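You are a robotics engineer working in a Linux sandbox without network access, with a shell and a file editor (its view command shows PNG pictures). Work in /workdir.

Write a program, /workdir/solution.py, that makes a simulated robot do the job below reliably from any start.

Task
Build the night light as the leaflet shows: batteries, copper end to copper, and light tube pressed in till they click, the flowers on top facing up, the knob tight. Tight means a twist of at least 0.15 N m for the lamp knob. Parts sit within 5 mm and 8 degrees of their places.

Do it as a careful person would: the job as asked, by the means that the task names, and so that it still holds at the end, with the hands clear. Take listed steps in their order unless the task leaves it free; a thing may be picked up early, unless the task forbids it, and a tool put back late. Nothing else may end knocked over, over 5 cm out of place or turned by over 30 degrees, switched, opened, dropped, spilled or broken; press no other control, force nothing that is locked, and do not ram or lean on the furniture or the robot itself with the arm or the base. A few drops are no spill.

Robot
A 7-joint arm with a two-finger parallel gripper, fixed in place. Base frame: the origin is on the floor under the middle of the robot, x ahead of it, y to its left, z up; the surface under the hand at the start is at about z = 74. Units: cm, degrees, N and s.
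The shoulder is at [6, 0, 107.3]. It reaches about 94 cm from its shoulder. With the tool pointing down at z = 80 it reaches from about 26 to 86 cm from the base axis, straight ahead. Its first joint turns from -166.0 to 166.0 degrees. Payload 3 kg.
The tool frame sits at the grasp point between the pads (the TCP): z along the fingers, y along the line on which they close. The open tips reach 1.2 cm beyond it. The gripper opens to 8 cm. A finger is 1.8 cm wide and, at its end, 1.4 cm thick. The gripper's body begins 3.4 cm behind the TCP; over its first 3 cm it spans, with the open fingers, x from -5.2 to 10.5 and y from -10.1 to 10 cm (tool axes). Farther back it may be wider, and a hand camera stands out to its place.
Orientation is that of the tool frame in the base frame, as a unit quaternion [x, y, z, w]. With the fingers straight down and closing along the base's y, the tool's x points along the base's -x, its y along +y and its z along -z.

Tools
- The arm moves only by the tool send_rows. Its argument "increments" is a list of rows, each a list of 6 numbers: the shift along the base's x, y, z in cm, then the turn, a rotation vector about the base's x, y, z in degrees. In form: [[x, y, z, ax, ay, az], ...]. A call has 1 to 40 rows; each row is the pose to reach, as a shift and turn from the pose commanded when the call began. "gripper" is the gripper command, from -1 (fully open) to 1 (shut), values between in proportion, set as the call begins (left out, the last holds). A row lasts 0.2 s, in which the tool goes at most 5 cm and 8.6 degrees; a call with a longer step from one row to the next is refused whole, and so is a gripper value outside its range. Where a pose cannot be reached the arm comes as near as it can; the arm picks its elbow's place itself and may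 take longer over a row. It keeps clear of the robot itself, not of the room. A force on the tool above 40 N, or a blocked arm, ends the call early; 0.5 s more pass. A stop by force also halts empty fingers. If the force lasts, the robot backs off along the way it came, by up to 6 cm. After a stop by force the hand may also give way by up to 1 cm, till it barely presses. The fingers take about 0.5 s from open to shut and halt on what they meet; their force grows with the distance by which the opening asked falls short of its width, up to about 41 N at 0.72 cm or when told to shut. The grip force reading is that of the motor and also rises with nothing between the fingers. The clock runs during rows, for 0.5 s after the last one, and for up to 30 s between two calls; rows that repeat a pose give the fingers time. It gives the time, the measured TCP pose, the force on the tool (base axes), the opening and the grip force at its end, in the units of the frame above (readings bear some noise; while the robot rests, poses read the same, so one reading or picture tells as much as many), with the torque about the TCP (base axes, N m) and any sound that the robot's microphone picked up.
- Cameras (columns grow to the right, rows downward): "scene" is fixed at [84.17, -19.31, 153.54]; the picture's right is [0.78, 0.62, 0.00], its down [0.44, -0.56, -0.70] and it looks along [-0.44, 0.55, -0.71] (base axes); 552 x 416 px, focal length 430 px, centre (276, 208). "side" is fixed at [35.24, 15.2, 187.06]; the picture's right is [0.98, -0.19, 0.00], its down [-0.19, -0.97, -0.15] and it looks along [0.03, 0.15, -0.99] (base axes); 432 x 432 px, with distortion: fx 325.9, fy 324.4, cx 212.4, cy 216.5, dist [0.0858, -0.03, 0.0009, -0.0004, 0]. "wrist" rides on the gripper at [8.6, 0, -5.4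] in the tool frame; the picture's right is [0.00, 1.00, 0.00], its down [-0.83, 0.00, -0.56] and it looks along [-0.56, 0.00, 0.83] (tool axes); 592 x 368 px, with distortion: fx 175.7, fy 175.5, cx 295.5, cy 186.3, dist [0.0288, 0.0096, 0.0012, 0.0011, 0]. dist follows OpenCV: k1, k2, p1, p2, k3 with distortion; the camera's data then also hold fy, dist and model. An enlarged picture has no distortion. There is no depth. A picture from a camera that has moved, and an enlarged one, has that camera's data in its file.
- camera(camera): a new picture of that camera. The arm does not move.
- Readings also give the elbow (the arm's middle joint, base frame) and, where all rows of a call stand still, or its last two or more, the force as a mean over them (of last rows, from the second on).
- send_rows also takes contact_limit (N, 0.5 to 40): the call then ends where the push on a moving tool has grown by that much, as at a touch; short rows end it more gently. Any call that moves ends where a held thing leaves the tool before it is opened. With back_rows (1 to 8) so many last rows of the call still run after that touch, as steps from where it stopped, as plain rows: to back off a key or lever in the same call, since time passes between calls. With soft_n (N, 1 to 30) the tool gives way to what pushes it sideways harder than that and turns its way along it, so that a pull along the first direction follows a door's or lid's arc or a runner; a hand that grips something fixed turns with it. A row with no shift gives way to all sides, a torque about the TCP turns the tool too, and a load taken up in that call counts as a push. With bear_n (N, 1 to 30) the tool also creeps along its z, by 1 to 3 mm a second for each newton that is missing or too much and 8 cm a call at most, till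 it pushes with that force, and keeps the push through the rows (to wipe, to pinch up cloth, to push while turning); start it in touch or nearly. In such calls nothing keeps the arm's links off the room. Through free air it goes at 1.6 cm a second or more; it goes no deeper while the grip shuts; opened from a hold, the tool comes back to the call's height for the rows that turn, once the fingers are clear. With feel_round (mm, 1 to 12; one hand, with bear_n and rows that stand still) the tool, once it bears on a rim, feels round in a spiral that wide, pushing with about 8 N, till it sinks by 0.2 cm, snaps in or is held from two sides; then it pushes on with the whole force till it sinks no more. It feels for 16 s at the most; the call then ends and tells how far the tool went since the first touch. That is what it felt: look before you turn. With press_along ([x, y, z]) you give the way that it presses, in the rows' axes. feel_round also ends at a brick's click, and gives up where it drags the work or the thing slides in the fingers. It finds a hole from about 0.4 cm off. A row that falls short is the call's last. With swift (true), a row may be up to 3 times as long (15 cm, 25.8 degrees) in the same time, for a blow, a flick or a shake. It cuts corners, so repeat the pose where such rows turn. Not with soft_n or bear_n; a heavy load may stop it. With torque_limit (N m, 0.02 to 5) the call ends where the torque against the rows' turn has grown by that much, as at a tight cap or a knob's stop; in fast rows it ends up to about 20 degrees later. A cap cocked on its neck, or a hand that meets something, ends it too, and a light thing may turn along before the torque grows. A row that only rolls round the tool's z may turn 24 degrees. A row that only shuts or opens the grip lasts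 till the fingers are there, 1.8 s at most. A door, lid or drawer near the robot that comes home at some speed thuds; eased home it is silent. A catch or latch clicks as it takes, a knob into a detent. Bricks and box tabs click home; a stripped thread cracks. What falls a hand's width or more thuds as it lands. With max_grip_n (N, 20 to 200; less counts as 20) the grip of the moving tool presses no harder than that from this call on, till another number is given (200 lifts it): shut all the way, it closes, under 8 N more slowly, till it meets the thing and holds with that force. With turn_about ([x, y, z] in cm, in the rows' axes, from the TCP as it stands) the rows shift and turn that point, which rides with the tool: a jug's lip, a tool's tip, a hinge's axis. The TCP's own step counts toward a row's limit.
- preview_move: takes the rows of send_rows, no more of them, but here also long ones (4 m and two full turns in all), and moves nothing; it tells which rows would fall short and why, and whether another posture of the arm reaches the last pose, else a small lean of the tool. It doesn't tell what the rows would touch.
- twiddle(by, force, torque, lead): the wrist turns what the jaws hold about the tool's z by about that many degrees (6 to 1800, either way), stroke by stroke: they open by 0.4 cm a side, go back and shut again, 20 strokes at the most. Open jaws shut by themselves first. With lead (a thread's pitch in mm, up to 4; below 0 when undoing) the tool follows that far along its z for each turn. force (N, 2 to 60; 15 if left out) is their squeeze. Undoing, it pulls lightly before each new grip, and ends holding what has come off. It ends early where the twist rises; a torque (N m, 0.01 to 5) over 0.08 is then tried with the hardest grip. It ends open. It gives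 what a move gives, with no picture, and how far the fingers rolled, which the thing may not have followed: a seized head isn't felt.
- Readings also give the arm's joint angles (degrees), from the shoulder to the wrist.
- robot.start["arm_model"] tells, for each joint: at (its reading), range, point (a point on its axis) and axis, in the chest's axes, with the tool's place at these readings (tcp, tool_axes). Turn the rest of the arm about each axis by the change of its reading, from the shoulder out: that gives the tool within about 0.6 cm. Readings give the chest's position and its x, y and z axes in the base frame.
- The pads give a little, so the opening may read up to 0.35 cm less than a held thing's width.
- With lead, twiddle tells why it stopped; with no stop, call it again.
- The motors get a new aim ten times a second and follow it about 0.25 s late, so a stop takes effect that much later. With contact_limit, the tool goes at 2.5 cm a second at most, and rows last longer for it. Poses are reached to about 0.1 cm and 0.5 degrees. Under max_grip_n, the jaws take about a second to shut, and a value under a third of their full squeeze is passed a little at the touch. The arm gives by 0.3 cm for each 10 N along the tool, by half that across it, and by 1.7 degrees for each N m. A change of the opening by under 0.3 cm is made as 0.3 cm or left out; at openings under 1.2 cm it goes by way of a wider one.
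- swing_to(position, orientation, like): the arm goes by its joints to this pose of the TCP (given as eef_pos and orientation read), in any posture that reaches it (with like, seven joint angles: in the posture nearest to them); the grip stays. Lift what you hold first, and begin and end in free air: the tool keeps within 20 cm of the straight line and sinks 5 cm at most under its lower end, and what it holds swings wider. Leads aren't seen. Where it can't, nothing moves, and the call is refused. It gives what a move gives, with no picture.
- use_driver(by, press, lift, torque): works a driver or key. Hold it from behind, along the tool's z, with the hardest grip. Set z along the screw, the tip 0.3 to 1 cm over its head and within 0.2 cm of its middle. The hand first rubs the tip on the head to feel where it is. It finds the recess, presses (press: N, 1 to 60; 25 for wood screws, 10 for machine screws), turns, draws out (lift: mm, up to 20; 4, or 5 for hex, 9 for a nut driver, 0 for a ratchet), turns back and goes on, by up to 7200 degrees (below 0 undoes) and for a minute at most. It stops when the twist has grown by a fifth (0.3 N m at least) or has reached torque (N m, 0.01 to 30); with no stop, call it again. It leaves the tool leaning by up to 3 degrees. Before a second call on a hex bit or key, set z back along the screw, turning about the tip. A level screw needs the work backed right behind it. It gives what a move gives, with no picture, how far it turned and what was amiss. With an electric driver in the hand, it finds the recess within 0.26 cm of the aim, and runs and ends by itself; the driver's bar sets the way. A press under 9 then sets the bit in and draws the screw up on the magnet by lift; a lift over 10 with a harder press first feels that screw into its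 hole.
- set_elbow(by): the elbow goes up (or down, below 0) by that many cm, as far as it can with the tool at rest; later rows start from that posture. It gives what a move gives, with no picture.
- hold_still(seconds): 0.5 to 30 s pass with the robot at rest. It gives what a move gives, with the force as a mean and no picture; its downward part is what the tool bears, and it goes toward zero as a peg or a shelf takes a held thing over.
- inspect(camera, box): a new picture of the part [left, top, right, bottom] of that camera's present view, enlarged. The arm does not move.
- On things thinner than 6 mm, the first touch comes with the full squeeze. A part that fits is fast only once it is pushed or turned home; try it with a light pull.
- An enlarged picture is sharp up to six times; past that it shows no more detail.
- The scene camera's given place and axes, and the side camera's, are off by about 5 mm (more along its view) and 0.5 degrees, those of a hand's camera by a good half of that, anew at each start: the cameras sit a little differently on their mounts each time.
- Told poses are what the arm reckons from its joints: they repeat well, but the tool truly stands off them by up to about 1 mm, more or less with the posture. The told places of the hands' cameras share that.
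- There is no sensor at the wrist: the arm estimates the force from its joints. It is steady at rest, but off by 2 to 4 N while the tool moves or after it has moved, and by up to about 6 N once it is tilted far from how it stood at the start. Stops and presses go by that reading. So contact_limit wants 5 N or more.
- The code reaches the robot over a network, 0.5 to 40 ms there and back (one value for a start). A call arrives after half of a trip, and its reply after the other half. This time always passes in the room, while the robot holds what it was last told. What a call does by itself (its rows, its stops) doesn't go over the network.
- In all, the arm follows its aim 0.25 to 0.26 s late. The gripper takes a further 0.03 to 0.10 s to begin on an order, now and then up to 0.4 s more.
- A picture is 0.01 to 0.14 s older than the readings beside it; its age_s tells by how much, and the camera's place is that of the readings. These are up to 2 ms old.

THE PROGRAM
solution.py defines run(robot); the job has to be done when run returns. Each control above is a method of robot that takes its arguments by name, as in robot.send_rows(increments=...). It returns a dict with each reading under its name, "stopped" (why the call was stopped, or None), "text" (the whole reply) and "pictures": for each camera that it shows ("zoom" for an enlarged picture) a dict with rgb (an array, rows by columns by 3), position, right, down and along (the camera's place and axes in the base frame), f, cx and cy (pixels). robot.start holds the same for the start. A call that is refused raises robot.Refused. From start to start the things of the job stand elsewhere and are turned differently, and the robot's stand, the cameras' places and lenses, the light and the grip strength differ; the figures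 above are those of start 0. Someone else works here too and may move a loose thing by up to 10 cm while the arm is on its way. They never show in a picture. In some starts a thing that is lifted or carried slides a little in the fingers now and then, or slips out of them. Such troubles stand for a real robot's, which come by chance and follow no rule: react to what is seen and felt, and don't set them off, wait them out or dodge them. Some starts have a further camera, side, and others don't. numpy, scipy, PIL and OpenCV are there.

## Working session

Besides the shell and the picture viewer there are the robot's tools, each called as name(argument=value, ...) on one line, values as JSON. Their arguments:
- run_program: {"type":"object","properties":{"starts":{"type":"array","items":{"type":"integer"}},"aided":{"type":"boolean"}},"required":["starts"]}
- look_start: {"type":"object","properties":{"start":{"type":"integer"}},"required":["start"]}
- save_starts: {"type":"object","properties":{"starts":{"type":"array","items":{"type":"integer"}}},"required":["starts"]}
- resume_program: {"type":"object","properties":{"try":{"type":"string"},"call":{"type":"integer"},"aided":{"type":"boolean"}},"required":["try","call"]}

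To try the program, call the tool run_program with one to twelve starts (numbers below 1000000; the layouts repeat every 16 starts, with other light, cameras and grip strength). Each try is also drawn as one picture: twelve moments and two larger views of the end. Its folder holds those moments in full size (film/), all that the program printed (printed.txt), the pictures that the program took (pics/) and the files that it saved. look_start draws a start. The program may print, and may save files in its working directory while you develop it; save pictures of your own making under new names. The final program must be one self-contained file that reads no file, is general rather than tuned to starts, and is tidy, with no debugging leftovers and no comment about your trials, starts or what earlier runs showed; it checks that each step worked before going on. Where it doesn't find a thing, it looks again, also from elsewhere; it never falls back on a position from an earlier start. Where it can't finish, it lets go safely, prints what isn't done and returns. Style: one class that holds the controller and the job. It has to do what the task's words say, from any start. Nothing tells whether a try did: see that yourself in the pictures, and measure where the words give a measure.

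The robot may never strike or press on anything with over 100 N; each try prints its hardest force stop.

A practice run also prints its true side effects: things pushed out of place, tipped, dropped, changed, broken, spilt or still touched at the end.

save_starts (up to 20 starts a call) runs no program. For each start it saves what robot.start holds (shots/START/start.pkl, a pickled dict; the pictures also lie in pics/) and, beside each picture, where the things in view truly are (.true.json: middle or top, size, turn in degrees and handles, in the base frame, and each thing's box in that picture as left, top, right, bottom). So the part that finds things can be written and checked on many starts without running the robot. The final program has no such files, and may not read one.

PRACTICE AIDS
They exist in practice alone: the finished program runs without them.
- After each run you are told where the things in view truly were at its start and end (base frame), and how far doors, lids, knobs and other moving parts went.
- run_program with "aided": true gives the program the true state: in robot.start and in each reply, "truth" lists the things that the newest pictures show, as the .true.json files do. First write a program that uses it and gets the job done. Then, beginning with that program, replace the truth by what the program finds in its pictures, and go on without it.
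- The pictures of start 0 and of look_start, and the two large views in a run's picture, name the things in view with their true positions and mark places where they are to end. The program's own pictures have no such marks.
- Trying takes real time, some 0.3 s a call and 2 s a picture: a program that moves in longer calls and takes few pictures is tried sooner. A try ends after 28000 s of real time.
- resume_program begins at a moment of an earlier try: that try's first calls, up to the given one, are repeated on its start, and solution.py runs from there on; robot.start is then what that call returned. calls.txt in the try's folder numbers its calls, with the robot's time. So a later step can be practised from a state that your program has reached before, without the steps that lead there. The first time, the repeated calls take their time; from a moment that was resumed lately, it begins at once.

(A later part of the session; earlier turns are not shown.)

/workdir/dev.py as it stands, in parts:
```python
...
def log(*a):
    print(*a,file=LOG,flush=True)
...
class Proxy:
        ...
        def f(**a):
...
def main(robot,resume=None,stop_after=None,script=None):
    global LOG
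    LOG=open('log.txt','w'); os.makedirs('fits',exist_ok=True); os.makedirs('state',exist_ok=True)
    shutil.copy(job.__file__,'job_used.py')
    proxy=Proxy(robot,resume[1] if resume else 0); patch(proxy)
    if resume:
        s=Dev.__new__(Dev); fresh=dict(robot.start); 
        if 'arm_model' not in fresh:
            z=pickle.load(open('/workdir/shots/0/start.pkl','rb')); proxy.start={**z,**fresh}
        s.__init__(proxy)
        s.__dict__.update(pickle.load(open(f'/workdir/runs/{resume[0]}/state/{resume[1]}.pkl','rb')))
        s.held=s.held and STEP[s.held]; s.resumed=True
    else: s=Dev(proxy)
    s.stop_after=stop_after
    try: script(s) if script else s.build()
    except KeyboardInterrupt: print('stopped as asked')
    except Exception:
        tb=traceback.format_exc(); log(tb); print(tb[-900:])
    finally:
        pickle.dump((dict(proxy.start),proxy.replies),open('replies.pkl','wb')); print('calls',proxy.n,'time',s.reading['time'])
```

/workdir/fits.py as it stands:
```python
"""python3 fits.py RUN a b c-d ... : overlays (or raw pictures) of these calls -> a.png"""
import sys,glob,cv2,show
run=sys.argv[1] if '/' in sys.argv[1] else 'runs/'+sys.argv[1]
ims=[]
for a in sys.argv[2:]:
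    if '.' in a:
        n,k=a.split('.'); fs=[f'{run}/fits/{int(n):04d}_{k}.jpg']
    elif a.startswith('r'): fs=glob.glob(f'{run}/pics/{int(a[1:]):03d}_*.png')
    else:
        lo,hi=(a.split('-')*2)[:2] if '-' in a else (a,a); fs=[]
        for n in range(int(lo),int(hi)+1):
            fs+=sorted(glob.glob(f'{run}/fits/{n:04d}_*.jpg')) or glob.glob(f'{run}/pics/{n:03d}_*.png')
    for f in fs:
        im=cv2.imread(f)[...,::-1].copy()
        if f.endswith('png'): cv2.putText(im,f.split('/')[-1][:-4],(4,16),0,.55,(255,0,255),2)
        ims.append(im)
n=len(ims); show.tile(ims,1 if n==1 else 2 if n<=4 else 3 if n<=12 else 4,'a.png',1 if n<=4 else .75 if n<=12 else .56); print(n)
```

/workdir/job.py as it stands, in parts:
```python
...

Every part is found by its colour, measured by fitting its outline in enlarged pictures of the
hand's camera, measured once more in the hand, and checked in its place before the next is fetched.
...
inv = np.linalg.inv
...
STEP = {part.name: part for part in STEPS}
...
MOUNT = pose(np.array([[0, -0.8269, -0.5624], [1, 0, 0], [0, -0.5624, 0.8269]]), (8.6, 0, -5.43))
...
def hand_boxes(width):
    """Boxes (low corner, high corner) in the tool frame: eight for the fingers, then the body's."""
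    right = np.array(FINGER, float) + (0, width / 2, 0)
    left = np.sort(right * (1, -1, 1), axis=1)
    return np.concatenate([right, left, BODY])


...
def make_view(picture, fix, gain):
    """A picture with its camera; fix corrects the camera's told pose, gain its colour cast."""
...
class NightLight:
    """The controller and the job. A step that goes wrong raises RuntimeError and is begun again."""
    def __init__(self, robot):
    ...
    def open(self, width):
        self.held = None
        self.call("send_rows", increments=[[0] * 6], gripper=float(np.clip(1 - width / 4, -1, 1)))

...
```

```bash
cd /workdir && python3 fits.py 020_start0 8 14 25 r13 && sed -n 135,330p runs/020_start0/log.txt | grep -v "measure sure" | cut -c1-190
```

```text
3
     remember second battery [ 3.92 62.9  75.82] axis [ 0.33  0.94 -0.05] | ERR [-0.   -0.25  0.33] truth yaw -20.0 tilt 0
  59 t=None cpu=0.5 inspect camera=wrist box=[200.0, 152.0, 320.0, 227.0]
       fit0 measure score 0.84 at [26.9  64.32 74.8 ] axis [0.   0.01 1.  ]
     remember cover [26.9  64.32 74.8 ] axis [0. 0. 1.] | ERR [-0.1   0.02  0.02] truth yaw 143.0 tilt 0
  60 t=None cpu=1.0 inspect camera=wrist box=[195.0, 128.0, 374.0, 239.0]
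       fit0 measure score 0.19 at [19.66 64.5  75.5 ] axis [-0.77  0.63 -0.08]
  61 t=None cpu=0.8 inspect camera=wrist box=[54.0, 94.0, 252.0, 217.0]
       fit0 measure score 0.20 at [48.38 51.48 75.36] axis [ 0.87  0.49 -0.09]
       fit1 measure score 0.24 at [49.98 50.88 75.77] axis [ 0.66 -0.75 -0.03]
  62 t=None cpu=1.3 inspect camera=wrist box=[58.0, 88.0, 260.0, 213.0]
       fit0 measure score 0.23 at [48.4  51.38 75.38] axis [ 0.87  0.49 -0.09]
  63 t=None cpu=0.9 inspect camera=wrist box=[50.0, 100.0, 245.0, 221.0]
       fit0 measure score 0.25 at [50.02 50.87 75.75] axis [ 0.65 -0.76 -0.03]
  64 t=None cpu=0.8 inspect camera=wrist box=[188.0, 94.0, 386.0, 217.0]
       fit0 measure score 0.15 at [19.   57.6  75.23] axis [ 0.94  0.35 -0.03]
  65 t=None cpu=0.8 inspect camera=wrist box=[14.0, 69.0, 293.0, 243.0]
       fit0 measure score 0.21 at [47.99 50.27 75.26] axis [ 0.18 -0.98 -0.05]
  66 t=None cpu=0.6 inspect camera=wrist box=[158.0, 105.0, 411.0, 262.0]
       fit0 measure score 0.22 at [19.83 64.58 75.29] axis [-0.78  0.62 -0.06]
  67 t=None cpu=0.8 inspect camera=wrist box=[146.0, 69.0, 426.0, 243.0]
       fit0 measure score 0.25 at [17.56 56.96 75.51] axis [-0.79 -0.6  -0.07]
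  68 t=None cpu=0.7 inspect camera=wrist box=[275.0, 147.0, 373.0, 208.0]
       fit0 measure score 0.68 at [10.43 64.38 75.67] axis [0.02 0.02 1.  ]
     remember washer [10.43 64.38 75.67] axis [0. 0. 1.] | ERR [-0.07  0.18 -0.23] truth yaw -49.0 tilt 0
  69 t=67.3 cpu=0.7 swing_to position=[37.1, 39.1, 108.0] like=[52.0, -9.0, -0.0, 127.0, -0.0, 62.0, 0.0] -> p=[37.0, 39.21, 108.03] F=[-1.7, -0.8, -0.6] w=8.0  
  70 t=None cpu=0.0 camera camera=wrist
  71 t=None cpu=0.5 inspect camera=wrist box=[207.0, 129.0, 385.0, 240.0]
       fit0 measure score 0.32 at [42.32 46.08 87.88] axis [0.02 0.   1.  ]
       fit1 measure score 0.24 at [48.53 54.22 75.62] axis [0.63 0.78 0.01]
  72 t=None cpu=1.6 inspect camera=wrist box=[358.0, 89.0, 558.0, 213.0]
       fit0 measure score 0.75 at [18.63 57.1  87.85] axis [ 0.01 -0.01  1.  ]
     remember tube [18.63 57.1  87.85] axis [ 0. -0.  1.] | ERR [ 0.03 -0.2   0.35] truth yaw -49.0 tilt 0
=== do first battery (state 72)
  73 t=72.5 cpu=1.3 send_rows n=1 to=[0, 0, 0, 0, 0, 0] gripper=-0.7 -> p=[37.06, 39.12, 108.01] F=[-2.0, -0.9, -0.9] w=6.8  
  74 t=76.1 cpu=0.6 swing_to position=[7.4, 69.6, 85.0] like=[89.0, 41.0, -0.0, 92.0, 1.0, 47.0, -4.0] -> p=[7.37, 69.61, 85.03] F=[-0.3, -1.4, -0.3] w=6.8  
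  75 t=None cpu=0.0 inspect camera=wrist box=[218.0, 125.0, 376.0, 223.0]
       fit0 measure score 0.74 at [ 7.32 69.42 75.43] axis [ 1.    0.03 -0.02]
       fit1 measure score 0.74 at [ 7.32 69.41 75.45] axis [ 1.    0.04 -0.02]
     remember first battery [ 7.32 69.41 75.45] axis [ 1.    0.04 -0.02] | ERR [-0.14  0.11 -0.05] truth yaw -89.0 tilt 0
  76 t=79.2 cpu=1.1 send_rows n=3 to=[0.02, -0.23, -5.25, 0.15, 0.02, -0.42] -> p=[7.38, 69.35, 79.83] F=[0.4, -0.4, 1.1] w=6.8  
  77 t=79.9 cpu=0.0 send_rows n=1 to=[0.01, 0.03, -0.05, -0.09, -0.39, 0.07] -> p=[7.36, 69.39, 79.76] F=[0.0, -0.1, 1.0] w=6.8  
  78 t=None cpu=0.0 inspect camera=wrist box=[220.0, 163.0, 376.0, 259.0]
       fit0 measure score 0.78 at [ 7.33 69.38 75.53] axis [ 1.    0.03 -0.01]
     remember first battery [ 7.33 69.38 75.53] axis [ 1.    0.03 -0.01] | ERR [-0.13  0.08  0.03] truth yaw -89.0 tilt 0
  79 t=81.0 cpu=0.1 send_rows n=1 to=[0.02, -0.08, -1.16, -0.02, 0.34, 0.07] -> p=[7.41, 69.28, 78.55] F=[0.0, 0.0, 1.3] w=6.8  
  80 t=82.8 cpu=0.0 send_rows n=6 to=[-0.05, 0.03, -2.15, 0.23, -0.06, 0.07] contact_limit=6 -> p=[7.38, 69.33, 76.46] F=[-1.7, -0.4, 0.8] w=6.8  
  81 t=84.2 cpu=0.0 send_rows n=1 to=[0, 0, 0, 0, 0, 0] gripper=1.0 max_grip_n=200 -> p=[7.38, 69.32, 76.46] F=[-1.6, -0.4, 0.6] w=4.96  
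  82 t=85.8 cpu=0.0 send_rows n=5 to=[0.0, 0.0, 3.0, 0.0, 0.0, 0.0] -> p=[7.35, 69.27, 79.45] F=[-1.0, -0.1, -1.1] w=4.96  
  83 t=86.5 cpu=0.0 send_rows n=1 to=[0.0, 0.0, 3.0, 0.0, 0.0, 0.0] -> p=[7.38, 69.24, 82.38] F=[-0.9, -1.0, -0.9] w=4.96  
  84 t=88.7 cpu=1.2 swing_to position=[7.4, 69.2, 88.3] like=[86.0, 37.0, 3.0, 93.0, -1.0, 50.0, -3.0] -> p=[7.35, 69.21, 88.22] F=[-1.2, -0.1, -0.8] w=4.96  
  85 t=91.2 cpu=0.0 swing_to position=[47.8, 53.7, 85.8] like=[52.0, 38.0, -0.0, 96.0, 0.0, 46.0, -10.0] -> p=[47.72, 53.79, 85.87] F=[-0.3, -0.4, -0.5] w=4.96  
  86 t=None cpu=0.0 inspect camera=wrist box=[160.0, 63.0, 428.0, 230.0]
       fit0 measure_lamp score 0.71 at [45.98 50.67 74.01] axis [0. 0. 1.]
     lamp ok [45.98 50.67 74.01] yaw -118.4 tilt 0.08 | ERR [-0.02  0.07 -2.69] truth yaw -118.0 tilt 0
  87 t=93.3 cpu=0.3 send_rows n=2 to=[-0.14, -0.27, -3.54, -0.04, -0.15, -0.43] -> p=[47.71, 53.37, 82.38] F=[-1.0, 0.5, 0.1] w=4.96  
  88 t=None cpu=0.0 inspect camera=wrist box=[196.0, 187.0, 400.0, 314.0]
       fit0 measure_held score 0.92 at [47.61 53.38 82.46] axis [ 0.01 -0.   -1.  ]
     held first battery moved 0.13 in_hand [0.04 0.02 0.83] axis [ 0.01 -1.   -0.01] | ERR [-0.13  0.09  0.05] truth yaw -120.0 tilt 1
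  89 t=94.3 cpu=0.2 send_rows n=1 to=[-0.05, 0.21, -1.57, 0.35, 0.55, 0.78] -> p=[47.61, 53.6, 80.72] F=[-0.7, -0.1, 0.3] w=4.96  
  90 t=95.1 cpu=0.0 send_rows n=1 to=[0.05, -0.02, 0.09, 0.07, 0.12, 0.17] -> p=[47.69, 53.62, 80.85] F=[-0.8, 0.2, 0.1] w=4.96  
  91 t=95.8 cpu=0.0 send_rows n=1 to=[-0.03, -0.04, -0.04, 0.13, 0.03, 0.17] -> p=[47.68, 53.55, 80.77] F=[-0.7, -0.1, 0.0] w=4.96  
  92 t=98.2 cpu=0.0 send_rows n=9 to=[-0.02, 0.03, -2.46, -0.26, -0.21, -0.4] contact_limit=6 -> p=[47.6, 53.6, 78.38] F=[0.1, 0.2, 0.9] w=4.96  
  93 t=99.4 cpu=0.0 send_rows n=1 to=[0, 0, 0, 0, 0, 0] gripper=-0.43 -> p=[47.59, 53.6, 78.37] F=[0.0, 0.0, 1.0] w=5.75  
  94 t=100.2 cpu=0.0 send_rows n=1 to=[0.0, 0.0, 2.5, 0.0, 0.0, 0.0] -> p=[47.64, 53.5, 80.83] F=[0.6, -0.4, 0.2] w=5.75  
  95 t=101.3 cpu=0.0 send_rows n=1 to=[0, 0, 0, 0, 0, 0] gripper=1.0 max_grip_n=200 -> p=[47.64, 53.54, 80.86] F=[0.7, -0.6, 0.5] w=0.0  
  96 t=102.1 cpu=0.0 send_rows n=1 to=[-0.02, 0.02, -1.37, -0.55, -0.2, 0.0] -> p=[47.67, 53.57, 79.45] F=[0.2, -1.1, 1.1] w=0.0  
  97 t=102.8 cpu=0.0 send_rows n=1 to=[-0.05, -0.01, 0.04, 0.12, -0.2, 0.0] -> p=[47.59, 53.65, 79.47] F=[0.2, -1.1, 1.0] w=0.0  
  98 t=103.6 cpu=0.0 send_rows n=1 to=[0.03, -0.09, 0.02, -0.28, 0.24, 0.0] -> p=[47.58, 53.48, 79.48] F=[-0.4, -0.8, 0.5] w=0.0  
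  99 t=104.5 cpu=0.0 send_rows n=2 to=[0.0, 0.0, -0.25, 0.0, 0.0, 0.0] -> p=[47.59, 53.51, 79.29] F=[-0.3, -0.2, 1.2] w=0.0  
 100 t=105.5 cpu=0.0 send_rows n=2 to=[0.0, 0.0, -0.25, 0.0, 0.0, 0.0] -> p=[47.61, 53.54, 79.14] F=[-0.1, 0.2, 3.0] w=0.0  
 101 t=106.4 cpu=0.0 send_rows n=2 to=[0.0, 0.0, -0.25, 0.0, 0.0, 0.0] -> p=[47.63, 53.57, 78.98] F=[-0.1, 0.0, 5.9] w=0.0  
 102 t=107.4 cpu=0.0 send_rows n=2 to=[0.0, 0.0, -0.25, 0.0, 0.0, 0.0] -> p=[47.64, 53.55, 78.94] F=[-0.7, 0.5, 8.7] w=0.0  
 103 t=108.3 cpu=0.0 send_rows n=2 to=[0.0, 0.0, -0.25, 0.0, 0.0, 0.0] -> p=[47.62, 53.57, 78.6] F=[0.0, -0.2, 7.1] w=0.0  heard: snap
 104 t=109.1 cpu=0.0 send_rows n=1 to=[0.0, 0.0, 0.37, 0.0, 0.0, 0.0] -> p=[47.55, 53.5, 78.64] F=[-0.3, -0.4, 1.5] w=0.0  
 105 t=110.2 cpu=0.0 send_rows n=1 to=[0, 0, 0, 0, 0, 0] gripper=-0.52 -> p=[47.56, 53.5, 78.66] F=[-0.2, -0.5, 1.3] w=6.09  
 106 t=111.2 cpu=0.0 send_rows n=2 to=[0.0, 0.0, 6.54, 0.0, 0.0, 0.0] -> p=[47.59, 53.39, 85.09] F=[-0.8, -0.4, 0.3] w=6.09  
 107 t=None cpu=0.0 inspect camera=wrist box=[243.0, 149.0, 351.0, 216.0]
       fit0 measure score 0.73 at [47.54 53.57 76.81] axis [ 0.87 -0.49 -0.  ]
=== do second battery (state 107)
 108 t=112.6 cpu=0.4 send_rows n=1 to=[0, 0, 0, 0, 0, 0] gripper=-0.7 -> p=[47.62, 53.44, 85.13] F=[-1.2, 0.0, 1.1] w=6.8  
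 109 t=116.4 cpu=1.5 swing_to position=[4.0, 63.1, 97.7] like=[92.0, 20.0, -0.0, 105.0, 1.0, 56.0, -69.0] -> p=[3.97, 63.12, 97.7] F=[0.4, -0.4, 0.4] w=6.8  
 110 t=117.6 cpu=0.0 swing_to position=[4.0, 63.1, 85.7] like=[92.0, 31.0, -0.0, 108.0, 1.0, 42.0, -69.0] -> p=[3.97, 63.15, 85.7] F=[-0.4, -1.0, 0.6] w=6.8  
 111 t=None cpu=0.0 inspect camera=wrist box=[219.0, 124.0, 376.0, 222.0]
       fit0 measure score 0.75 at [ 4.   63.06 75.58] axis [ 0.33  0.94 -0.02]
       fit1 measure score 0.75 at [ 4.   63.06 75.58] axis [ 0.33  0.94 -0.02]
     remember second battery [ 4.   63.06 75.58] axis [ 0.33  0.94 -0.02] | ERR [-0.02  0.    0.08] truth yaw -20.0 tilt 9
 112 t=119.7 cpu=0.9 send_rows n=3 to=[0.08, -0.1, -5.79, 0.82, -0.28, 0.08] -> p=[4.1, 63.06, 79.86] F=[-1.6, -0.8, 0.9] w=6.8  
 113 t=120.5 cpu=0.0 send_rows n=1 to=[-0.05, -0.01, 0.05, 0.12, -0.28, -0.03] -> p=[4.09, 63.04, 79.98] F=[-0.9, -0.5, 0.3] w=6.8  
 114 t=121.2 cpu=0.0 send_rows n=1 to=[-0.04, 0.01, -0.07, -0.16, 0.12, 0.08] -> p=[3.92, 63.03, 79.85] F=[-0.9, -0.5, 0.5] w=6.8  
 115 t=None cpu=0.0 inspect camera=wrist box=[218.0, 162.0, 376.0, 259.0]
       fit0 measure score 0.75 at [ 4.06 63.06 75.64] axis [ 0.33  0.94 -0.02]
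     remember second battery [ 4.06 63.06 75.64] axis [ 0.33  0.94 -0.02] | ERR [ 0.04 -0.    0.15] truth yaw -20.0 tilt 9
 116 t=122.2 cpu=0.1 send_rows n=1 to=[0.15, -0.01, -1.17, -0.16, 0.12, 0.08] -> p=[4.14, 63.02, 78.7] F=[-1.0, -0.5, 1.3] w=6.8  
 117 t=123.9 cpu=0.0 send_rows n=6 to=[-0.07, -0.02, -2.22, 0.14, -0.17, -0.03] contact_limit=6 -> p=[4.05, 62.97, 76.43] F=[-0.3, -0.3, 1.5] w=6.8  
 118 t=124.9 cpu=0.0 send_rows n=1 to=[0, 0, 0, 0, 0, 0] gripper=1.0 max_grip_n=200 -> p=[4.05, 62.97, 76.43] F=[-0.2, -0.4, 1.5] w=4.96  
 119 t=126.4 cpu=0.0 send_rows n=5 to=[0.0, 0.0, 3.0, 0.0, 0.0, 0.0] -> p=[4.05, 62.98, 79.48] F=[-0.8, -1.1, 0.2] w=4.96  
 120 t=127.2 cpu=0.0 send_rows n=1 to=[0.0, 0.0, 3.0, 0.0, 0.0, 0.0] -> p=[4.02, 62.93, 82.45] F=[-1.4, -0.5, 0.5] w=4.96  
 121 t=130.4 cpu=1.9 swing_to position=[4.1, 58.9, 100.3] like=[92.0, 11.0, 0.0, 114.0, -0.0, 55.0, -69.0] -> p=[4.14, 58.87, 100.33] F=[-1.5, -0.7, 1.1] w=4.96  
 122 t=132.7 cpu=0.0 swing_to position=[44.4, 47.8, 86.0] like=[51.0, 28.0, -0.0, 113.0, -0.0, 39.0, -10.0] -> p=[44.43, 47.74, 85.99] F=[-1.2, -0.3, 1.2] w=4.96  
 123 t=None cpu=0.0 inspect camera=wrist box=[189.0, 141.0, 403.0, 275.0]
       fit0 measure_lamp score 0.56 at [46.01 50.78 73.96] axis [0. 0. 1.]
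     lamp ok [46.01 50.78 73.96] yaw -118.6 tilt 0.09 | ERR [ 0.01  0.18 -2.74] truth yaw -118.0 tilt 0
 124 t=134.1 cpu=0.4 send_rows n=2 to=[0.06, 0.11, -3.83, 0.08, -0.13, -0.07] -> p=[44.44, 47.92, 82.16] F=[0.9, -0.5, 0.2] w=4.96  
 125 t=None cpu=0.0 inspect camera=wrist box=[195.0, 189.0, 401.0, 317.0]
       fit0 measure_held score 0.82 at [44.41 48.02 82.07] axis [ 0.  0. -1.]
     held second battery moved 0.12 in_hand [-0.06  0.    0.89] axis [ 0. -1.  0.] | ERR [-0.05  0.15  0.07] truth yaw -119.0 tilt 8
 126 t=135.0 cpu=0.1 send_rows n=1 to=[0.03, -0.13, -1.32, -0.48, 0.18, -0.07] -> p=[44.53, 47.81, 80.87] F=[-0.4, -0.1, 0.1] w=4.96  
 127 t=135.7 cpu=0.0 send_rows n=1 to=[-0.06, -0.02, -0.03, 0.15, 0.02, 0.03] -> p=[44.47, 47.77, 80.86] F=[-0.7, -0.1, 0.3] w=4.96  
 128 t=138.1 cpu=0.0 send_rows n=9 to=[0.0, 0.02, -2.52, -0.05, -0.09, 0.03] contact_limit=6 -> p=[44.42, 47.75, 78.37] F=[-0.6, -1.0, 0.3] w=4.96  
 129 t=139.0 cpu=0.0 send_rows n=1 to=[0, 0, 0, 0, 0, 0] gripper=-0.43 -> p=[44.42, 47.75, 78.37] F=[-0.6, -1.0, 0.5] w=5.75  
 130 t=139.8 cpu=0.0 send_rows n=1 to=[0.0, 0.0, 2.5, 0.0, 0.0, 0.0] -> p=[44.44, 47.77, 80.75] F=[0.3, -1.2, 0.1] w=5.75  
 131 t=140.9 cpu=0.0 send_rows n=1 to=[0, 0, 0, 0, 0, 0] gripper=1.0 max_grip_n=200 -> p=[44.46, 47.76, 80.82] F=[0.1, -1.0, 0.0] w=0.0  
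 132 t=141.8 cpu=0.0 send_rows n=1 to=[0.04, 0.08, -1.38, 0.53, -0.22, 0.0] -> p=[44.5, 47.76, 79.45] F=[0.1, -1.3, 0.2] w=0.0  
 133 t=142.5 cpu=0.0 send_rows n=1 to=[-0.0, 0.08, -0.01, -0.27, 0.24, 0.0] -> p=[44.44, 47.87, 79.45] F=[0.1, -0.1, -0.1] w=0.0  
 134 t=143.3 cpu=0.0 send_rows n=1 to=[0.06, -0.03, -0.01, 0.12, -0.2, 0.0] -> p=[44.58, 47.86, 79.41] F=[0.0, 0.2, -0.6] w=0.0  
 135 t=144.2 cpu=0.0 send_rows n=2 to=[0.0, 0.0, -0.25, 0.0, 0.0, 0.0] -> p=[44.53, 47.92, 79.17] F=[0.4, -0.5, -0.3] w=0.0  
 136 t=145.2 cpu=0.0 send_rows n=2 to=[0.0, 0.0, -0.25, 0.0, 0.0, 0.0] -> p=[44.55, 47.94, 79.08] F=[0.3, -0.3, 2.3] w=0.0  
 137 t=146.1 cpu=0.0 send_rows n=2 to=[0.0, 0.0, -0.25, 0.0, 0.0, 0.0] -> p=[44.58, 47.99, 78.99] F=[-0.8, 0.5, 5.3] w=0.0  
 138 t=147.1 cpu=0.0 send_rows n=2 to=[0.0, 0.0, -0.25, 0.0, 0.0, 0.0] -> p=[44.55, 47.96, 78.74] F=[-0.8, 0.7, 6.3] w=0.0  
 139 t=148.0 cpu=0.0 send_rows n=2 to=[0.0, 0.0, -0.25, 0.0, 0.0, 0.0] -> p=[44.58, 47.98, 78.54] F=[-1.2, -1.6, 7.7] w=0.0  heard: snap
 140 t=148.8 cpu=0.0 send_rows n=1 to=[0.0, 0.0, 0.38, 0.0, 0.0, 0.0] -> p=[44.56, 47.86, 78.55] F=[0.5, -0.1, 0.8] w=0.0  
 141 t=149.9 cpu=0.0 send_rows n=1 to=[0, 0, 0, 0, 0, 0] gripper=-0.52 -> p=[44.54, 47.89, 78.55] F=[0.3, 0.1, 0.7] w=6.09  
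 142 t=150.9 cpu=0.0 send_rows n=2 to=[0.0, 0.0, 6.65, 0.0, 0.0, 0.0] -> p=[44.53, 47.87, 85.11] F=[-0.9, -0.6, 0.2] w=6.09  
 143 t=None cpu=0.0 inspect camera=wrist box=[242.0, 147.0, 351.0, 214.0]
       fit0 measure score 0.79 at [44.41 47.8  76.69] axis [ 0.88 -0.48 -0.02]
=== do cover (state 143)
 144 t=156.0 cpu=4.1 send_rows n=1 to=[0, 0, 0, 0, 0, 0] gripper=-0.34 -> p=[44.56, 47.91, 85.15] F=[-1.0, -0.6, 0.6] w=5.4  
 145 t=158.4 cpu=0.9 swing_to position=[26.9, 64.3, 87.8] like=[72.0, 35.0, -0.0, 97.0, -0.0, 48.0, -3.0] -> p=[26.83, 64.4, 87.82] F=[0.1, -0.4, 0.7] w=5.4  
 146 t=None cpu=0.0 inspect camera=wrist box=[168.0, 89.0, 421.0, 246.0]
       fit0 measure score 0.91 at [26.93 64.34 74.85] axis [0. 0. 1.]
       fit1 measure score 0.91 at [26.93 64.34 74.85] axis [0. 0. 1.]
     remember cover [26.93 64.34 74.85] axis [-0. -0.  1.] | ERR [-0.07  0.04  0.07] truth yaw 143.0 tilt 0
 147 t=164.2 cpu=4.7 send_rows n=3 to=[0.14, -0.11, -5.48, 0.07, -0.09, 0.11] -> p=[27.03, 64.29, 82.38] F=[-0.1, 0.4, 1.1] w=5.4  
 148 t=165.0 cpu=0.0 send_rows n=1 to=[-0.06, 0.0, -0.04, 0.07, -0.09, 0.2] -> p=[27.01, 64.23, 82.34] F=[-0.3, 0.4, 1.4] w=5.4  
 149 t=165.7 cpu=0.0 send_rows n=1 to=[-0.04, 0.06, -0.0, -0.28, 0.36, -0.3] -> p=[26.94, 64.31, 82.28] F=[0.0, 0.7, 0.7] w=5.4  
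 150 t=None cpu=0.0 inspect camera=wrist box=[155.0, 113.0, 438.0, 289.0]
       fit0 measure score 0.86 at [26.92 64.35 74.85] axis [ 0. -0.  1.]
     remember cover [26.92 64.35 74.85] axis [ 0. -0.  1.] | ERR [-0.08  0.05  0.07] truth yaw 143.0 tilt 0
 151 t=166.7 cpu=0.2 send_rows n=1 to=[0.03, -0.01, -1.24, 0.07, -0.09, -0.3] -> p=[27.0, 64.26, 81.11] F=[-1.2, -0.2, 0.7] w=5.4  
 152 t=168.5 cpu=0.0 send_rows n=6 to=[-0.03, 0.04, -2.27, 0.16, -0.02, 0.2] contact_limit=6 -> p=[26.98, 64.3, 78.79] F=[-0.6, -1.0, -0.5] w=5.4  
 153 t=169.9 cpu=0.0 send_rows n=1 to=[0, 0, 0, 0, 0, 0] gripper=1.0 max_grip_n=200 -> p=[26.98, 64.29, 78.79] F=[-0.7, -1.0, -0.5] w=3.44  
 154 t=171.5 cpu=0.0 send_rows n=5 to=[0.0, 0.0, 3.0, 0.0, 0.0, 0.0] -> p=[26.97, 64.26, 81.78] F=[-1.1, -1.3, -0.2] w=3.44  
 155 t=172.2 cpu=0.0 send_rows n=1 to=[0.0, 0.0, 3.0, 0.0, 0.0, 0.0] -> p=[26.93, 64.28, 84.76] F=[-0.3, -0.9, -0.5] w=3.44  
 156 t=174.6 cpu=1.1 swing_to position=[49.9, 56.6, 88.4] like=[52.0, 42.0, 0.0, 85.0, -0.0, 54.0, -4.0] -> p=[49.94, 56.51, 88.42] F=[-1.1, -0.2, -1.1] w=3.44  
 157 t=None cpu=0.0 inspect camera=wrist box=[164.0, 13.0, 431.0, 179.0]
       fit0 measure_lamp score 0.70 at [45.98 50.63 74.  ] axis [0. 0. 1.]
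     lamp ok [45.98 50.63 74.  ] yaw -118.4 tilt 0.05 | ERR [-0.02  0.03 -2.7 ] truth yaw -118.0 tilt 0
 158 t=177.2 cpu=1.2 swing_to position=[46.0, 50.6, 87.7] like=[52.0, 31.0, -0.0, 105.0, -0.0, 44.0, -5.0] -> p=[45.97, 50.67, 87.67] F=[-0.8, -0.2, 0.2] w=3.44  
 159 t=178.1 cpu=0.0 send_rows n=2 to=[0.05, -0.08, -3.0, 0.04, -0.03, 0.14] -> p=[46.05, 50.57, 84.7] F=[-1.0, -2.0, -0.3] w=3.44  
 160 t=None cpu=0.0 inspect camera=wrist box=[117.0, 124.0, 477.0, 348.0]
       fit0 measure_held score 0.73 at [46.01 50.62 84.73] axis [ 0. -0. -1.]
     held cover moved 0.04 in_hand [-0.01  0.    3.91] axis [ 0. -0. -1.] | ERR [-0.08  0.03  0.11] truth yaw 125.0 tilt 0
 161 t=179.1 cpu=0.2 send_rows n=1 to=[-0.03, 0.01, -0.78, -0.02, 0.19, -0.37] -> p=[46.06, 50.58, 83.87] F=[-0.8, -1.0, -0.4] w=3.44  
 162 t=179.8 cpu=0.0 send_rows n=1 to=[-0.04, 0.0, 0.05, 0.25, -0.31, 0.24] -> p=[45.99, 50.55, 83.93] F=[-1.4, -1.0, -0.8] w=3.44  
 163 t=180.6 cpu=0.0 send_rows n=1 to=[0.03, 0.03, -0.01, -0.47, -0.18, 0.14] -> p=[45.96, 50.6, 83.93] F=[-1.2, -1.0, -0.7] w=3.44  
 164 t=184.2 cpu=0.0 send_rows n=15 to=[0.06, -0.02, -4.41, 0.18, 0.3, -0.27] contact_limit=6 -> p=[46.05, 50.6, 79.6] F=[-0.6, -0.5, 2.0] w=3.44  
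 165 t=184.9 cpu=0.0 send_rows n=1 to=[0, 0, 0, 0, 0, 0] gripper=-0.16 -> p=[46.07, 50.6, 79.48] F=[-0.6, -0.3, 0.0] w=4.64  
 166 t=185.8 cpu=0.0 send_rows n=2 to=[0.0, 0.0, 5.02, 0.0, 0.0, 0.0] -> p=[46.02, 50.58, 84.48] F=[-0.1, -0.1, -0.5] w=4.64  
 167 t=None cpu=0.0 inspect camera=wrist box=[156.0, 92.0, 436.0, 266.0]
       fit0 measure score 0.88 at [46.02 50.65 75.68] axis [-0.  0.  1.]
=== do tube (state 167)
 168 t=189.6 cpu=2.7 send_rows n=1 to=[0, 0, 0, 0, 0, 0] gripper=0.2 -> p=[46.02, 50.58, 84.53] F=[-0.3, -0.3, 0.0] w=3.25  
 169 t=192.3 cpu=1.0 swing_to position=[18.6, 57.1, 94.4] like=[78.0, 15.0, -0.0, 119.0, -0.0, 46.0, 3.0] -> p=[18.59, 57.08, 94.37] F=[-0.7, -0.5, 0.2] w=3.25  
 170 t=None cpu=0.0 inspect camera=wrist box=[173.0, 85.0, 417.0, 237.0]
       fit0 measure score 0.80 at [18.57 57.48 87.42] axis [0.   0.01 1.  ]
       fit1 measure score 0.14 at [20.71 63.98 75.36] axis [ 0.63 -0.78 -0.05]
       fit2 measure score 0.17 at [18.93 57.62 75.47] axis [ 0.67  0.74 -0.05]
```

View /workdir/a.png

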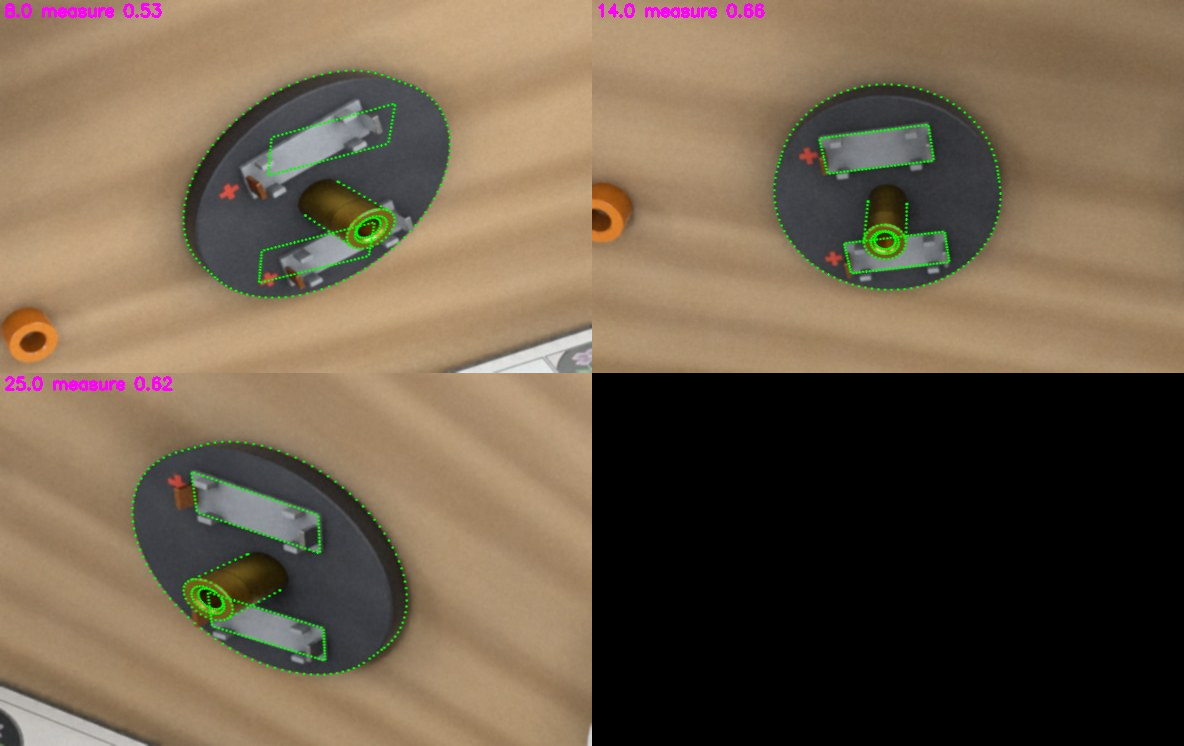

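```bash
cd /workdir && grep -n "===\|!!!" runs/020_start0/log.txt | head; awk '/=== do mirror disc 1/{c++} c==1' runs/020_start0/log.txt | head -24 | cut -c1-170; grep "remember\|lamp ok\|lamp NOT\|held" runs/020_start0/log.txt | tail -9 | cut -c1-170
```

```text
181:=== do first battery (state 72)
231:=== do second battery (state 107)
282:=== do cover (state 143)
321:=== do tube (state 167)
365:=== do red ring (state 194)
404:=== do mirror disc 1 (state 218)
514:!!! mirror disc 1 it is not to be seen
517:=== do mirror disc 1 (state 290)
611:!!! mirror disc 1 it is not to be seen
614:=== do mirror disc 1 (state 355)
=== do mirror disc 1 (state 218)
 219 t=261.7 cpu=1.1 send_rows n=1 to=[0, 0, 0, 0, 0, 0] gripper=0.52 -> p=[46.02, 50.55, 96.65] F=[-0.7, -0.5, 0.9] w=1.89  
 220 t=264.8 cpu=1.0 swing_to position=[58.5, 3.5, 91.3] like=[4.0, 10.0, -0.0, 132.0, 0.0, 38.0, 47.0] -> p=[58.54, 3.37, 91.32] F=[-1.1, -0.1, 0.9] w=1.89  
 221 t=None cpu=0.0 inspect camera=wrist box=[252.0, 90.0, 518.0, 255.0]
       fit0 measure score 0.74 at [64.85 10.1  81.17] axis [-0.69 -0.72  0.  ]
       measure sure 0.74
       fit1 measure score 0.74 at [64.85 10.1  81.17] axis [-0.69 -0.72  0.  ]
       measure sure 0.74
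     remember mirror disc 1 [64.85 10.1  81.17] axis [-0.69 -0.72  0.  ] | ERR [ 0.15  0.1  -0.03] truth yaw -44.0 tilt 90
 222 t=267.6 cpu=1.6 send_rows n=3 to=[6.33, 6.67, 0.03, -0.05, -0.1, -0.18] -> p=[64.86, 10.16, 91.31] F=[-0.5, -1.1, 1.0] w=1.89  
 223 t=268.3 cpu=0.0 send_rows n=1 to=[0.01, -0.12, -1.46, 0.01, -0.25, -0.14] -> p=[64.91, 10.05, 89.83] F=[-0.6, 0.1, 0.7] w=1.89  
 224 t=269.1 cpu=0.0 send_rows n=1 to=[-0.04, -0.01, 0.02, -0.2, 0.45, 0.33] -> p=[64.9, 10.03, 89.86] F=[-1.0, -0.3, 0.7] w=1.89  
 225 t=None cpu=0.0 inspect camera=wrist box=[175.0, 104.0, 418.0, 255.0]
       fit0 measure score 0.87 at [64.76 10.1  81.23] axis [-0.69 -0.72 -0.  ]
       measure sure 0.00
 226 t=270.2 cpu=0.1 send_rows n=2 to=[-0.02, -0.01, 5.47, 0.14, 0.07, -0.18] -> p=[64.85, 10.0, 95.37] F=[-0.4, -0.6, -0.1] w=1.89  
 227 t=274.2 cpu=0.6 swing_to position=[56.2, -2.2, 104.1] like=[-2.0, -6.0, -0.0, 130.0, -0.0, 56.0, -57.0] -> p=[56.17, -2.19, 104.09] F=[-0.6, -0.3, 0.1] w=1.89  
 228 t=None cpu=0.0 camera camera=wrist
 229 t=None cpu=0.1 inspect camera=wrist box=[235.0, 169.0, 355.0, 244.0]
       fit0 measure score 0.11 at [71.9  19.   75.35] axis [-0.12 -0.2   0.97]
       measure sure 0.11
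       fit1 measure score 0.16 at [67.51 12.7  75.34] axis [0.14 0.15 0.98]
       measure sure 0.16
 230 t=None cpu=1.0 inspect camera=wrist box=[245.0, 210.0, 347.0, 273.0]
     lamp ok [46.01 50.6  74.04] yaw -118.4 tilt 0.26 | ERR [ 0.01  0.   -2.66] truth yaw -118.0 tilt 0
       fit0 measure_held score 0.78 at [45.97 50.72 90.62] axis [-0.01 -0.02 -1.  ]
     held tube moved 0.13 in_hand [-0.02  0.   -2.55] axis [-0.01  0.   -1.  ] | ERR [0.04 0.14 0.06] truth yaw -67.0 tilt 0
     remember red ring [55.19 15.35 75.69] axis [-0. -0.  1.] | ERR [-0.01  0.05 -0.01] truth yaw 160.0 tilt 0
     remember red ring [55.18 15.35 75.75] axis [-0. -0.  1.] | ERR [-0.02  0.05  0.05] truth yaw 160.0 tilt 0
     lamp ok [45.98 50.62 74.04] yaw -118.4 tilt 0.42 | ERR [-0.02  0.02 -2.66] truth yaw -118.0 tilt 0
       fit0 measure_held score 0.81 at [45.85 50.67 93.58] axis [ 0.09  0.13 -0.99]
     held red ring moved 0.02 in_hand [0.02 0.   0.58] axis [-0.18 -0.   -0.98] | ERR [-0.01  0.04  0.09] truth yaw -170.0 tilt 0
     remember mirror disc 1 [64.85 10.1  81.17] axis [-0.69 -0.72  0.  ] | ERR [ 0.15  0.1  -0.03] truth yaw -44.0 tilt 90
```

```bash
cd /workdir && cat > off.py <<'EOF'
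"""offline helpers"""
import sys,pickle,glob
sys.path.insert(0,'/workdir')
from job import *
import job,show
from dev import draw
np.set_printoptions(precision=2,suppress=True,linewidth=170)
def state(run,n=None):
    if n is None: n=max(int(f.split('/')[-1][:-4]) for f in glob.glob(f'/workdir/runs/{run}/state/*.pkl'))
    s=NightLight.__new__(NightLight); z=pickle.load(open('/workdir/shots/0/start.pkl','rb'))
    s.__init__(SimpleNamespace(start=z))
    s.__dict__.update(pickle.load(open(f'/workdir/runs/{run}/state/{n}.pkl','rb'))); s.held=s.held and STEP[s.held]; return s
_R={}
def replies(run):
    if run not in _R:
        st,R=pickle.load(open(f'/workdir/runs/{run}/replies.pkl','rb')); R=[r for r in R if not isinstance(r[2],str)]
        first=int([l for l in open(f'/workdir/runs/{run}/log.txt') if ' t=' in l[:8]][0].split()[0])
        _R[run]={first+i:r for i,r in enumerate(R)}
    return _R[run]
def reading(run,n):
    R=replies(run)
    while 'eef_pos' not in R[n][2]: n-=1
    return R[n][2]
def view(run,n,s):
    P=list(replies(run)[n][2]['pictures'].values())[0]; v=make_view(P,s.fix,s.gain)
    v.screens.append((v.told@inv(MOUNT),hand_boxes(reading(run,n)['width'])[:10])); return v
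EOF
grep "remember\|lamp ok\|lamp NOT\|held\|!!!" runs/020_start1/log.txt | cut -c1-170;  grep "remember\|lamp ok\|lamp NOT\| held \|!!!" runs/020_start2/log.txt | cut -c1-150 | head -50
```

```text
     remember red ring [62.52 35.3  75.13] axis [-0.37  0.31  0.88] | ERR [ 0.12  0.3  -0.27] truth yaw 120.0 tilt 29
     remember orange ring [69.48 53.68 74.63] axis [-0. -0.  1.] | ERR [ 0.28  0.58 -0.27] truth yaw -43.0 tilt 0
     remember yellow ring [65.54 23.48 75.55] axis [-0. -0.  1.] | ERR [ 0.14  0.18 -0.15] truth yaw 92.0 tilt 0
     remember green ring [71.   31.15 75.3 ] axis [0. 0. 1.] | ERR [ 0.3   0.35 -0.4 ] truth yaw 116.0 tilt 0
     remember blue ring [67.02 38.86 75.39] axis [0. 0. 1.] | ERR [ 0.22  0.36 -0.31] truth yaw 75.0 tilt 0
     remember mirror disc 1 [68.89 12.74 81.13] axis [-0.65 -0.76 -0.  ] | ERR [-0.11 -0.06 -0.07] truth yaw -41.0 tilt 90
     remember mirror disc 2 [72.51 17.01 81.13] axis [-0.65 -0.76 -0.  ] | ERR [-0.09  0.01 -0.07] truth yaw -41.0 tilt 90
     remember mirror disc 3 [76.13 21.28 81.13] axis [-0.65 -0.76 -0.  ] | ERR [-0.17 -0.02 -0.07] truth yaw -41.0 tilt 90
     remember mirror disc 4 [79.75 25.55 81.14] axis [-0.65 -0.76 -0.  ] | ERR [-0.15  0.05 -0.06] truth yaw -41.0 tilt 90
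     remember flower disc [83.38 29.82 81.14] axis [-0.65 -0.76 -0.  ] | ERR [-0.12  0.02 -0.06] truth yaw -41.0 tilt 90
     remember first battery [34.6  73.36 74.87] axis [0.84 0.55 0.03] | ERR [ 0.15  0.73 -0.64] truth yaw -56.0 tilt 0
     remember second battery [24.86 74.66 75.55] axis [ 0.34  0.94 -0.02] | ERR [-0.16  0.1   0.05] truth yaw -20.0 tilt 0
     remember cover [ 7.95 78.04 74.9 ] axis [ 0. -0.  1.] | ERR [-0.15  0.14  0.12] truth yaw 46.0 tilt 0
     remember tube [26.27 65.82 87.79] axis [ 0. -0.  1.] | ERR [-0.23 -0.08  0.29] truth yaw -41.0 tilt 0
     remember washer [17.47 72.13 75.63] axis [-0. -0.  1.] | ERR [-0.13  0.43 -0.27] truth yaw -41.0 tilt 0
     remember knob [18.47 83.68 74.95] axis [0. 0. 1.]
!!! first battery there is no way to take it
!!! first battery there is no way to take it
!!! first battery there is no way to take it
!!! first battery there is no way to take it
     remember red ring [62.03 37.22 75.2 ] axis [-0. -0.  1.] | ERR [ 0.33  0.12 -0.5 ] truth yaw 8.0 tilt 0
     remember orange ring [66.23 45.09 75.09] axis [-0.28  0.26  0.92] | ERR [ 0.33  0.09 -0.31] truth yaw -83.0 tilt 23
     remember yellow ring [45.87 22.94 75.36] axis [-0.39 -0.15  0.91] | ERR [-0.03 -0.06 -0.04] truth yaw 153.0 tilt 24
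     remember green ring [53.27 18.88 75.62] axis [0. 0. 1.] | ERR [ 0.07 -0.12 -0.08] truth yaw -95.0 tilt 0
     remember blue ring [64.58 30.77 75.43] axis [-0. -0.  1.] | ERR [ 0.28 -0.03 -0.27] truth yaw 50.0 tilt 0
     remember knob [92.62 32.09 75.53] axis [0.48 0.39 0.79]
     remember mirror disc 1 [62.15 13.01 81.12] axis [-0.7  -0.71 -0.  ] | ERR [-0.05 -0.19 -0.08] truth yaw -45.0 tilt 90
     remember mirror disc 2 [66.09 16.99 81.12] axis [-0.7  -0.71 -0.  ] | ERR [-0.01 -0.21 -0.08] truth yaw -45.0 tilt 90
     remember mirror disc 3 [70.02 20.98 81.12] axis [-0.7  -0.71 -0.  ] | ERR [ 0.02 -0.12 -0.08] truth yaw -45.0 tilt 90
     remember mirror disc 4 [73.95 24.97 81.13] axis [-0.7  -0.71 -0.  ] | ERR [-0.05 -0.13 -0.07] truth yaw -45.0 tilt 90
     remember flower disc [77.88 28.96 81.13] axis [-0.7  -0.71 -0.  ] | ERR [-0.02 -0.14 -0.07] truth yaw -45.0 tilt 90
     remember first battery [26.43 74.18 75.11] axis [-0.33 -0.94 -0.01] | ERR [ 0.35  0.54 -0.39] truth yaw 161.0 tilt 0
     remember cover [19.07 82.57 74.94] axis [0. 0. 1.] | ERR [ 0.07 -0.03  0.16] truth yaw 156.0 tilt 0
     remember tube [25.38 59.9  87.65] axis [0. 0. 1.] | ERR [ 0.08 -0.1   0.15] truth yaw -47.0 tilt 0
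     remember washer [17.17 66.77 75.64] axis [0. 0. 1.] | ERR [ 0.17  0.17 -0.26] truth yaw -47.0 tilt 0
     remember second battery [31.34 69.35 75.08] axis [-0.87 -0.5  -0.04] | ERR [ 0.19  0.48 -0.42] truth yaw 121.0 tilt 0
     remember first battery [26.02 73.68 75.56] axis [-0.34 -0.94 -0.01] | ERR [-0.06  0.04  0.06] truth yaw 161.0 tilt 0
     remember first battery [26.06 73.65 75.59] axis [-0.34 -0.94 -0.02] | ERR [-0.02  0.01  0.09] truth yaw 161.0 tilt 0
     lamp ok [43.22 59.13 73.99] yaw 42.4 tilt 0.03 | ERR [-0.08  0.03 -2.71] truth yaw 43.0 tilt 0
     held first battery moved 0.11 in_hand [-0.09 -0.01  0.92] axis [-0.    1.    0.01] | ERR [-0.07 -0.08  0.02] truth yaw 43.0 tilt 2
     remember second battery [31.07 68.98 75.53] axis [-0.86 -0.52 -0.01] | ERR [0.02 0.01 0.03] truth yaw 121.0 tilt 9
     remember second battery [31.05 68.92 75.54] axis [-0.86 -0.51 -0.01] | ERR [ 0.01 -0.05  0.04] truth yaw 121.0 tilt 9
     lamp ok [43.31 59.14 73.93] yaw 42.9 tilt 0.05 | ERR [ 0.01  0.04 -2.77] truth yaw 43.0 tilt 0
     held second battery moved 0.03 in_hand [ 0.01 -0.    0.83] axis [-0.01  1.   -0.  ] | ERR [-0.05 -0.09  0.03] truth yaw 43.0 tilt 1
     remember cover [18.92 82.47 74.79] axis [-0. -0.  1.] | ERR [-0.08 -0.13  0.01] truth yaw 156.0 tilt 0
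     remember cover [18.9  82.49 74.85] axis [-0. -0.  1.] | ERR [-0.1  -0.11  0.07] truth yaw 156.0 tilt 0
 140 t=168.1 cpu=1.1 swing_to position=[46.9, 64.8, 88.4] like=[58.0, 43.0, 0.0, 90.0, 0.0, 27.0, -0.0] -> p=[39.91, 71.74, 87.69] F=[11.1, -4.8, 2.3]
!!! cover it slipped out of the fingers
     remember cover [36.5  74.73 74.86] axis [-0.  0.  1.] | ERR [ 0.   -0.07  0.08] truth yaw 145.0 tilt 0
     remember cover [36.46 74.7  74.8 ] axis [-0. -0.  1.] | ERR [-0.04 -0.1   0.02] truth yaw 145.0 tilt 0
     remember cover [36.47 74.72 74.84] axis [0. 0. 1.] | ERR [-0.03 -0.08  0.06] truth yaw 145.0 tilt 0
     lamp ok [43.23 59.02 73.95] yaw 42.5 tilt 0.01 | ERR [-0.07 -0.08 -2.75] truth yaw 43.0 tilt 0
     held cover moved 0.12 in_hand [0.62 0.02 4.08] axis [-0.17  0.   -0.99] | ERR [-0.11 -0.08  0.07] truth yaw 137.0 tilt 0
     remember tube [25.35 60.14 87.24] axis [0. 0. 1.] | ERR [ 0.05  0.14 -0.26] truth yaw -47.0 tilt 0
     remember tube [25.34 60.03 87.45] axis [0. 0. 1.] | ERR [ 0.04  0.03 -0.05] truth yaw -47.0 tilt 0
     lamp ok [43.3  59.07 74.02] yaw 42.5 tilt 0.36 | ERR [ 0.   -0.03 -2.68] truth yaw 43.0 tilt 0
     held tube moved 0.21 in_hand [ 0.01 -0.01 -2.52] axis [-0.02 -0.   -1.  ] | ERR [-0.01  0.04 -0.02] truth yaw -44.0 tilt 0
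     held tube moved 0.03 in_hand [ 0.02 -0.01 -2.52] axis [-0.01 -0.01 -1.  ] | ERR [-0.01  0.03 -0.09] truth yaw -44.0 tilt 1
     remember red ring [61.62 37.08 75.61] axis [0. 0. 1.] | ERR [-0.08 -0.02 -0.09] truth yaw 8.0 tilt 0
     remember red ring [61.59 37.05 75.7 ] axis [-0. -0.  1.] | ERR [-0.11 -0.05  0.  ] truth yaw 8.0 tilt 0
     lamp ok [43.3  59.06 74.05] yaw 42.5 tilt 0.35 | ERR [-0.   -0.04 -2.65] truth yaw 43.0 tilt 0
     held red ring moved 0.06 in_hand [0.02 0.01 0.51] axis [-0.01  0.   -1.  ] | ERR [-0.07 -0.03 -0.02] truth yaw -10.0 tilt 0
     remember mirror disc 1 [62.26 13.14 81.08] axis [-0.7  -0.71  0.  ] | ERR [ 0.06 -0.06 -0.12] truth yaw -45.0 tilt 90
!!! mirror disc 1 it is not to be seen
!!! mirror disc 1 it is not to be seen
!!! mirror disc 1 it is not to be seen
!!! mirror disc 1 it is not to be seen
```

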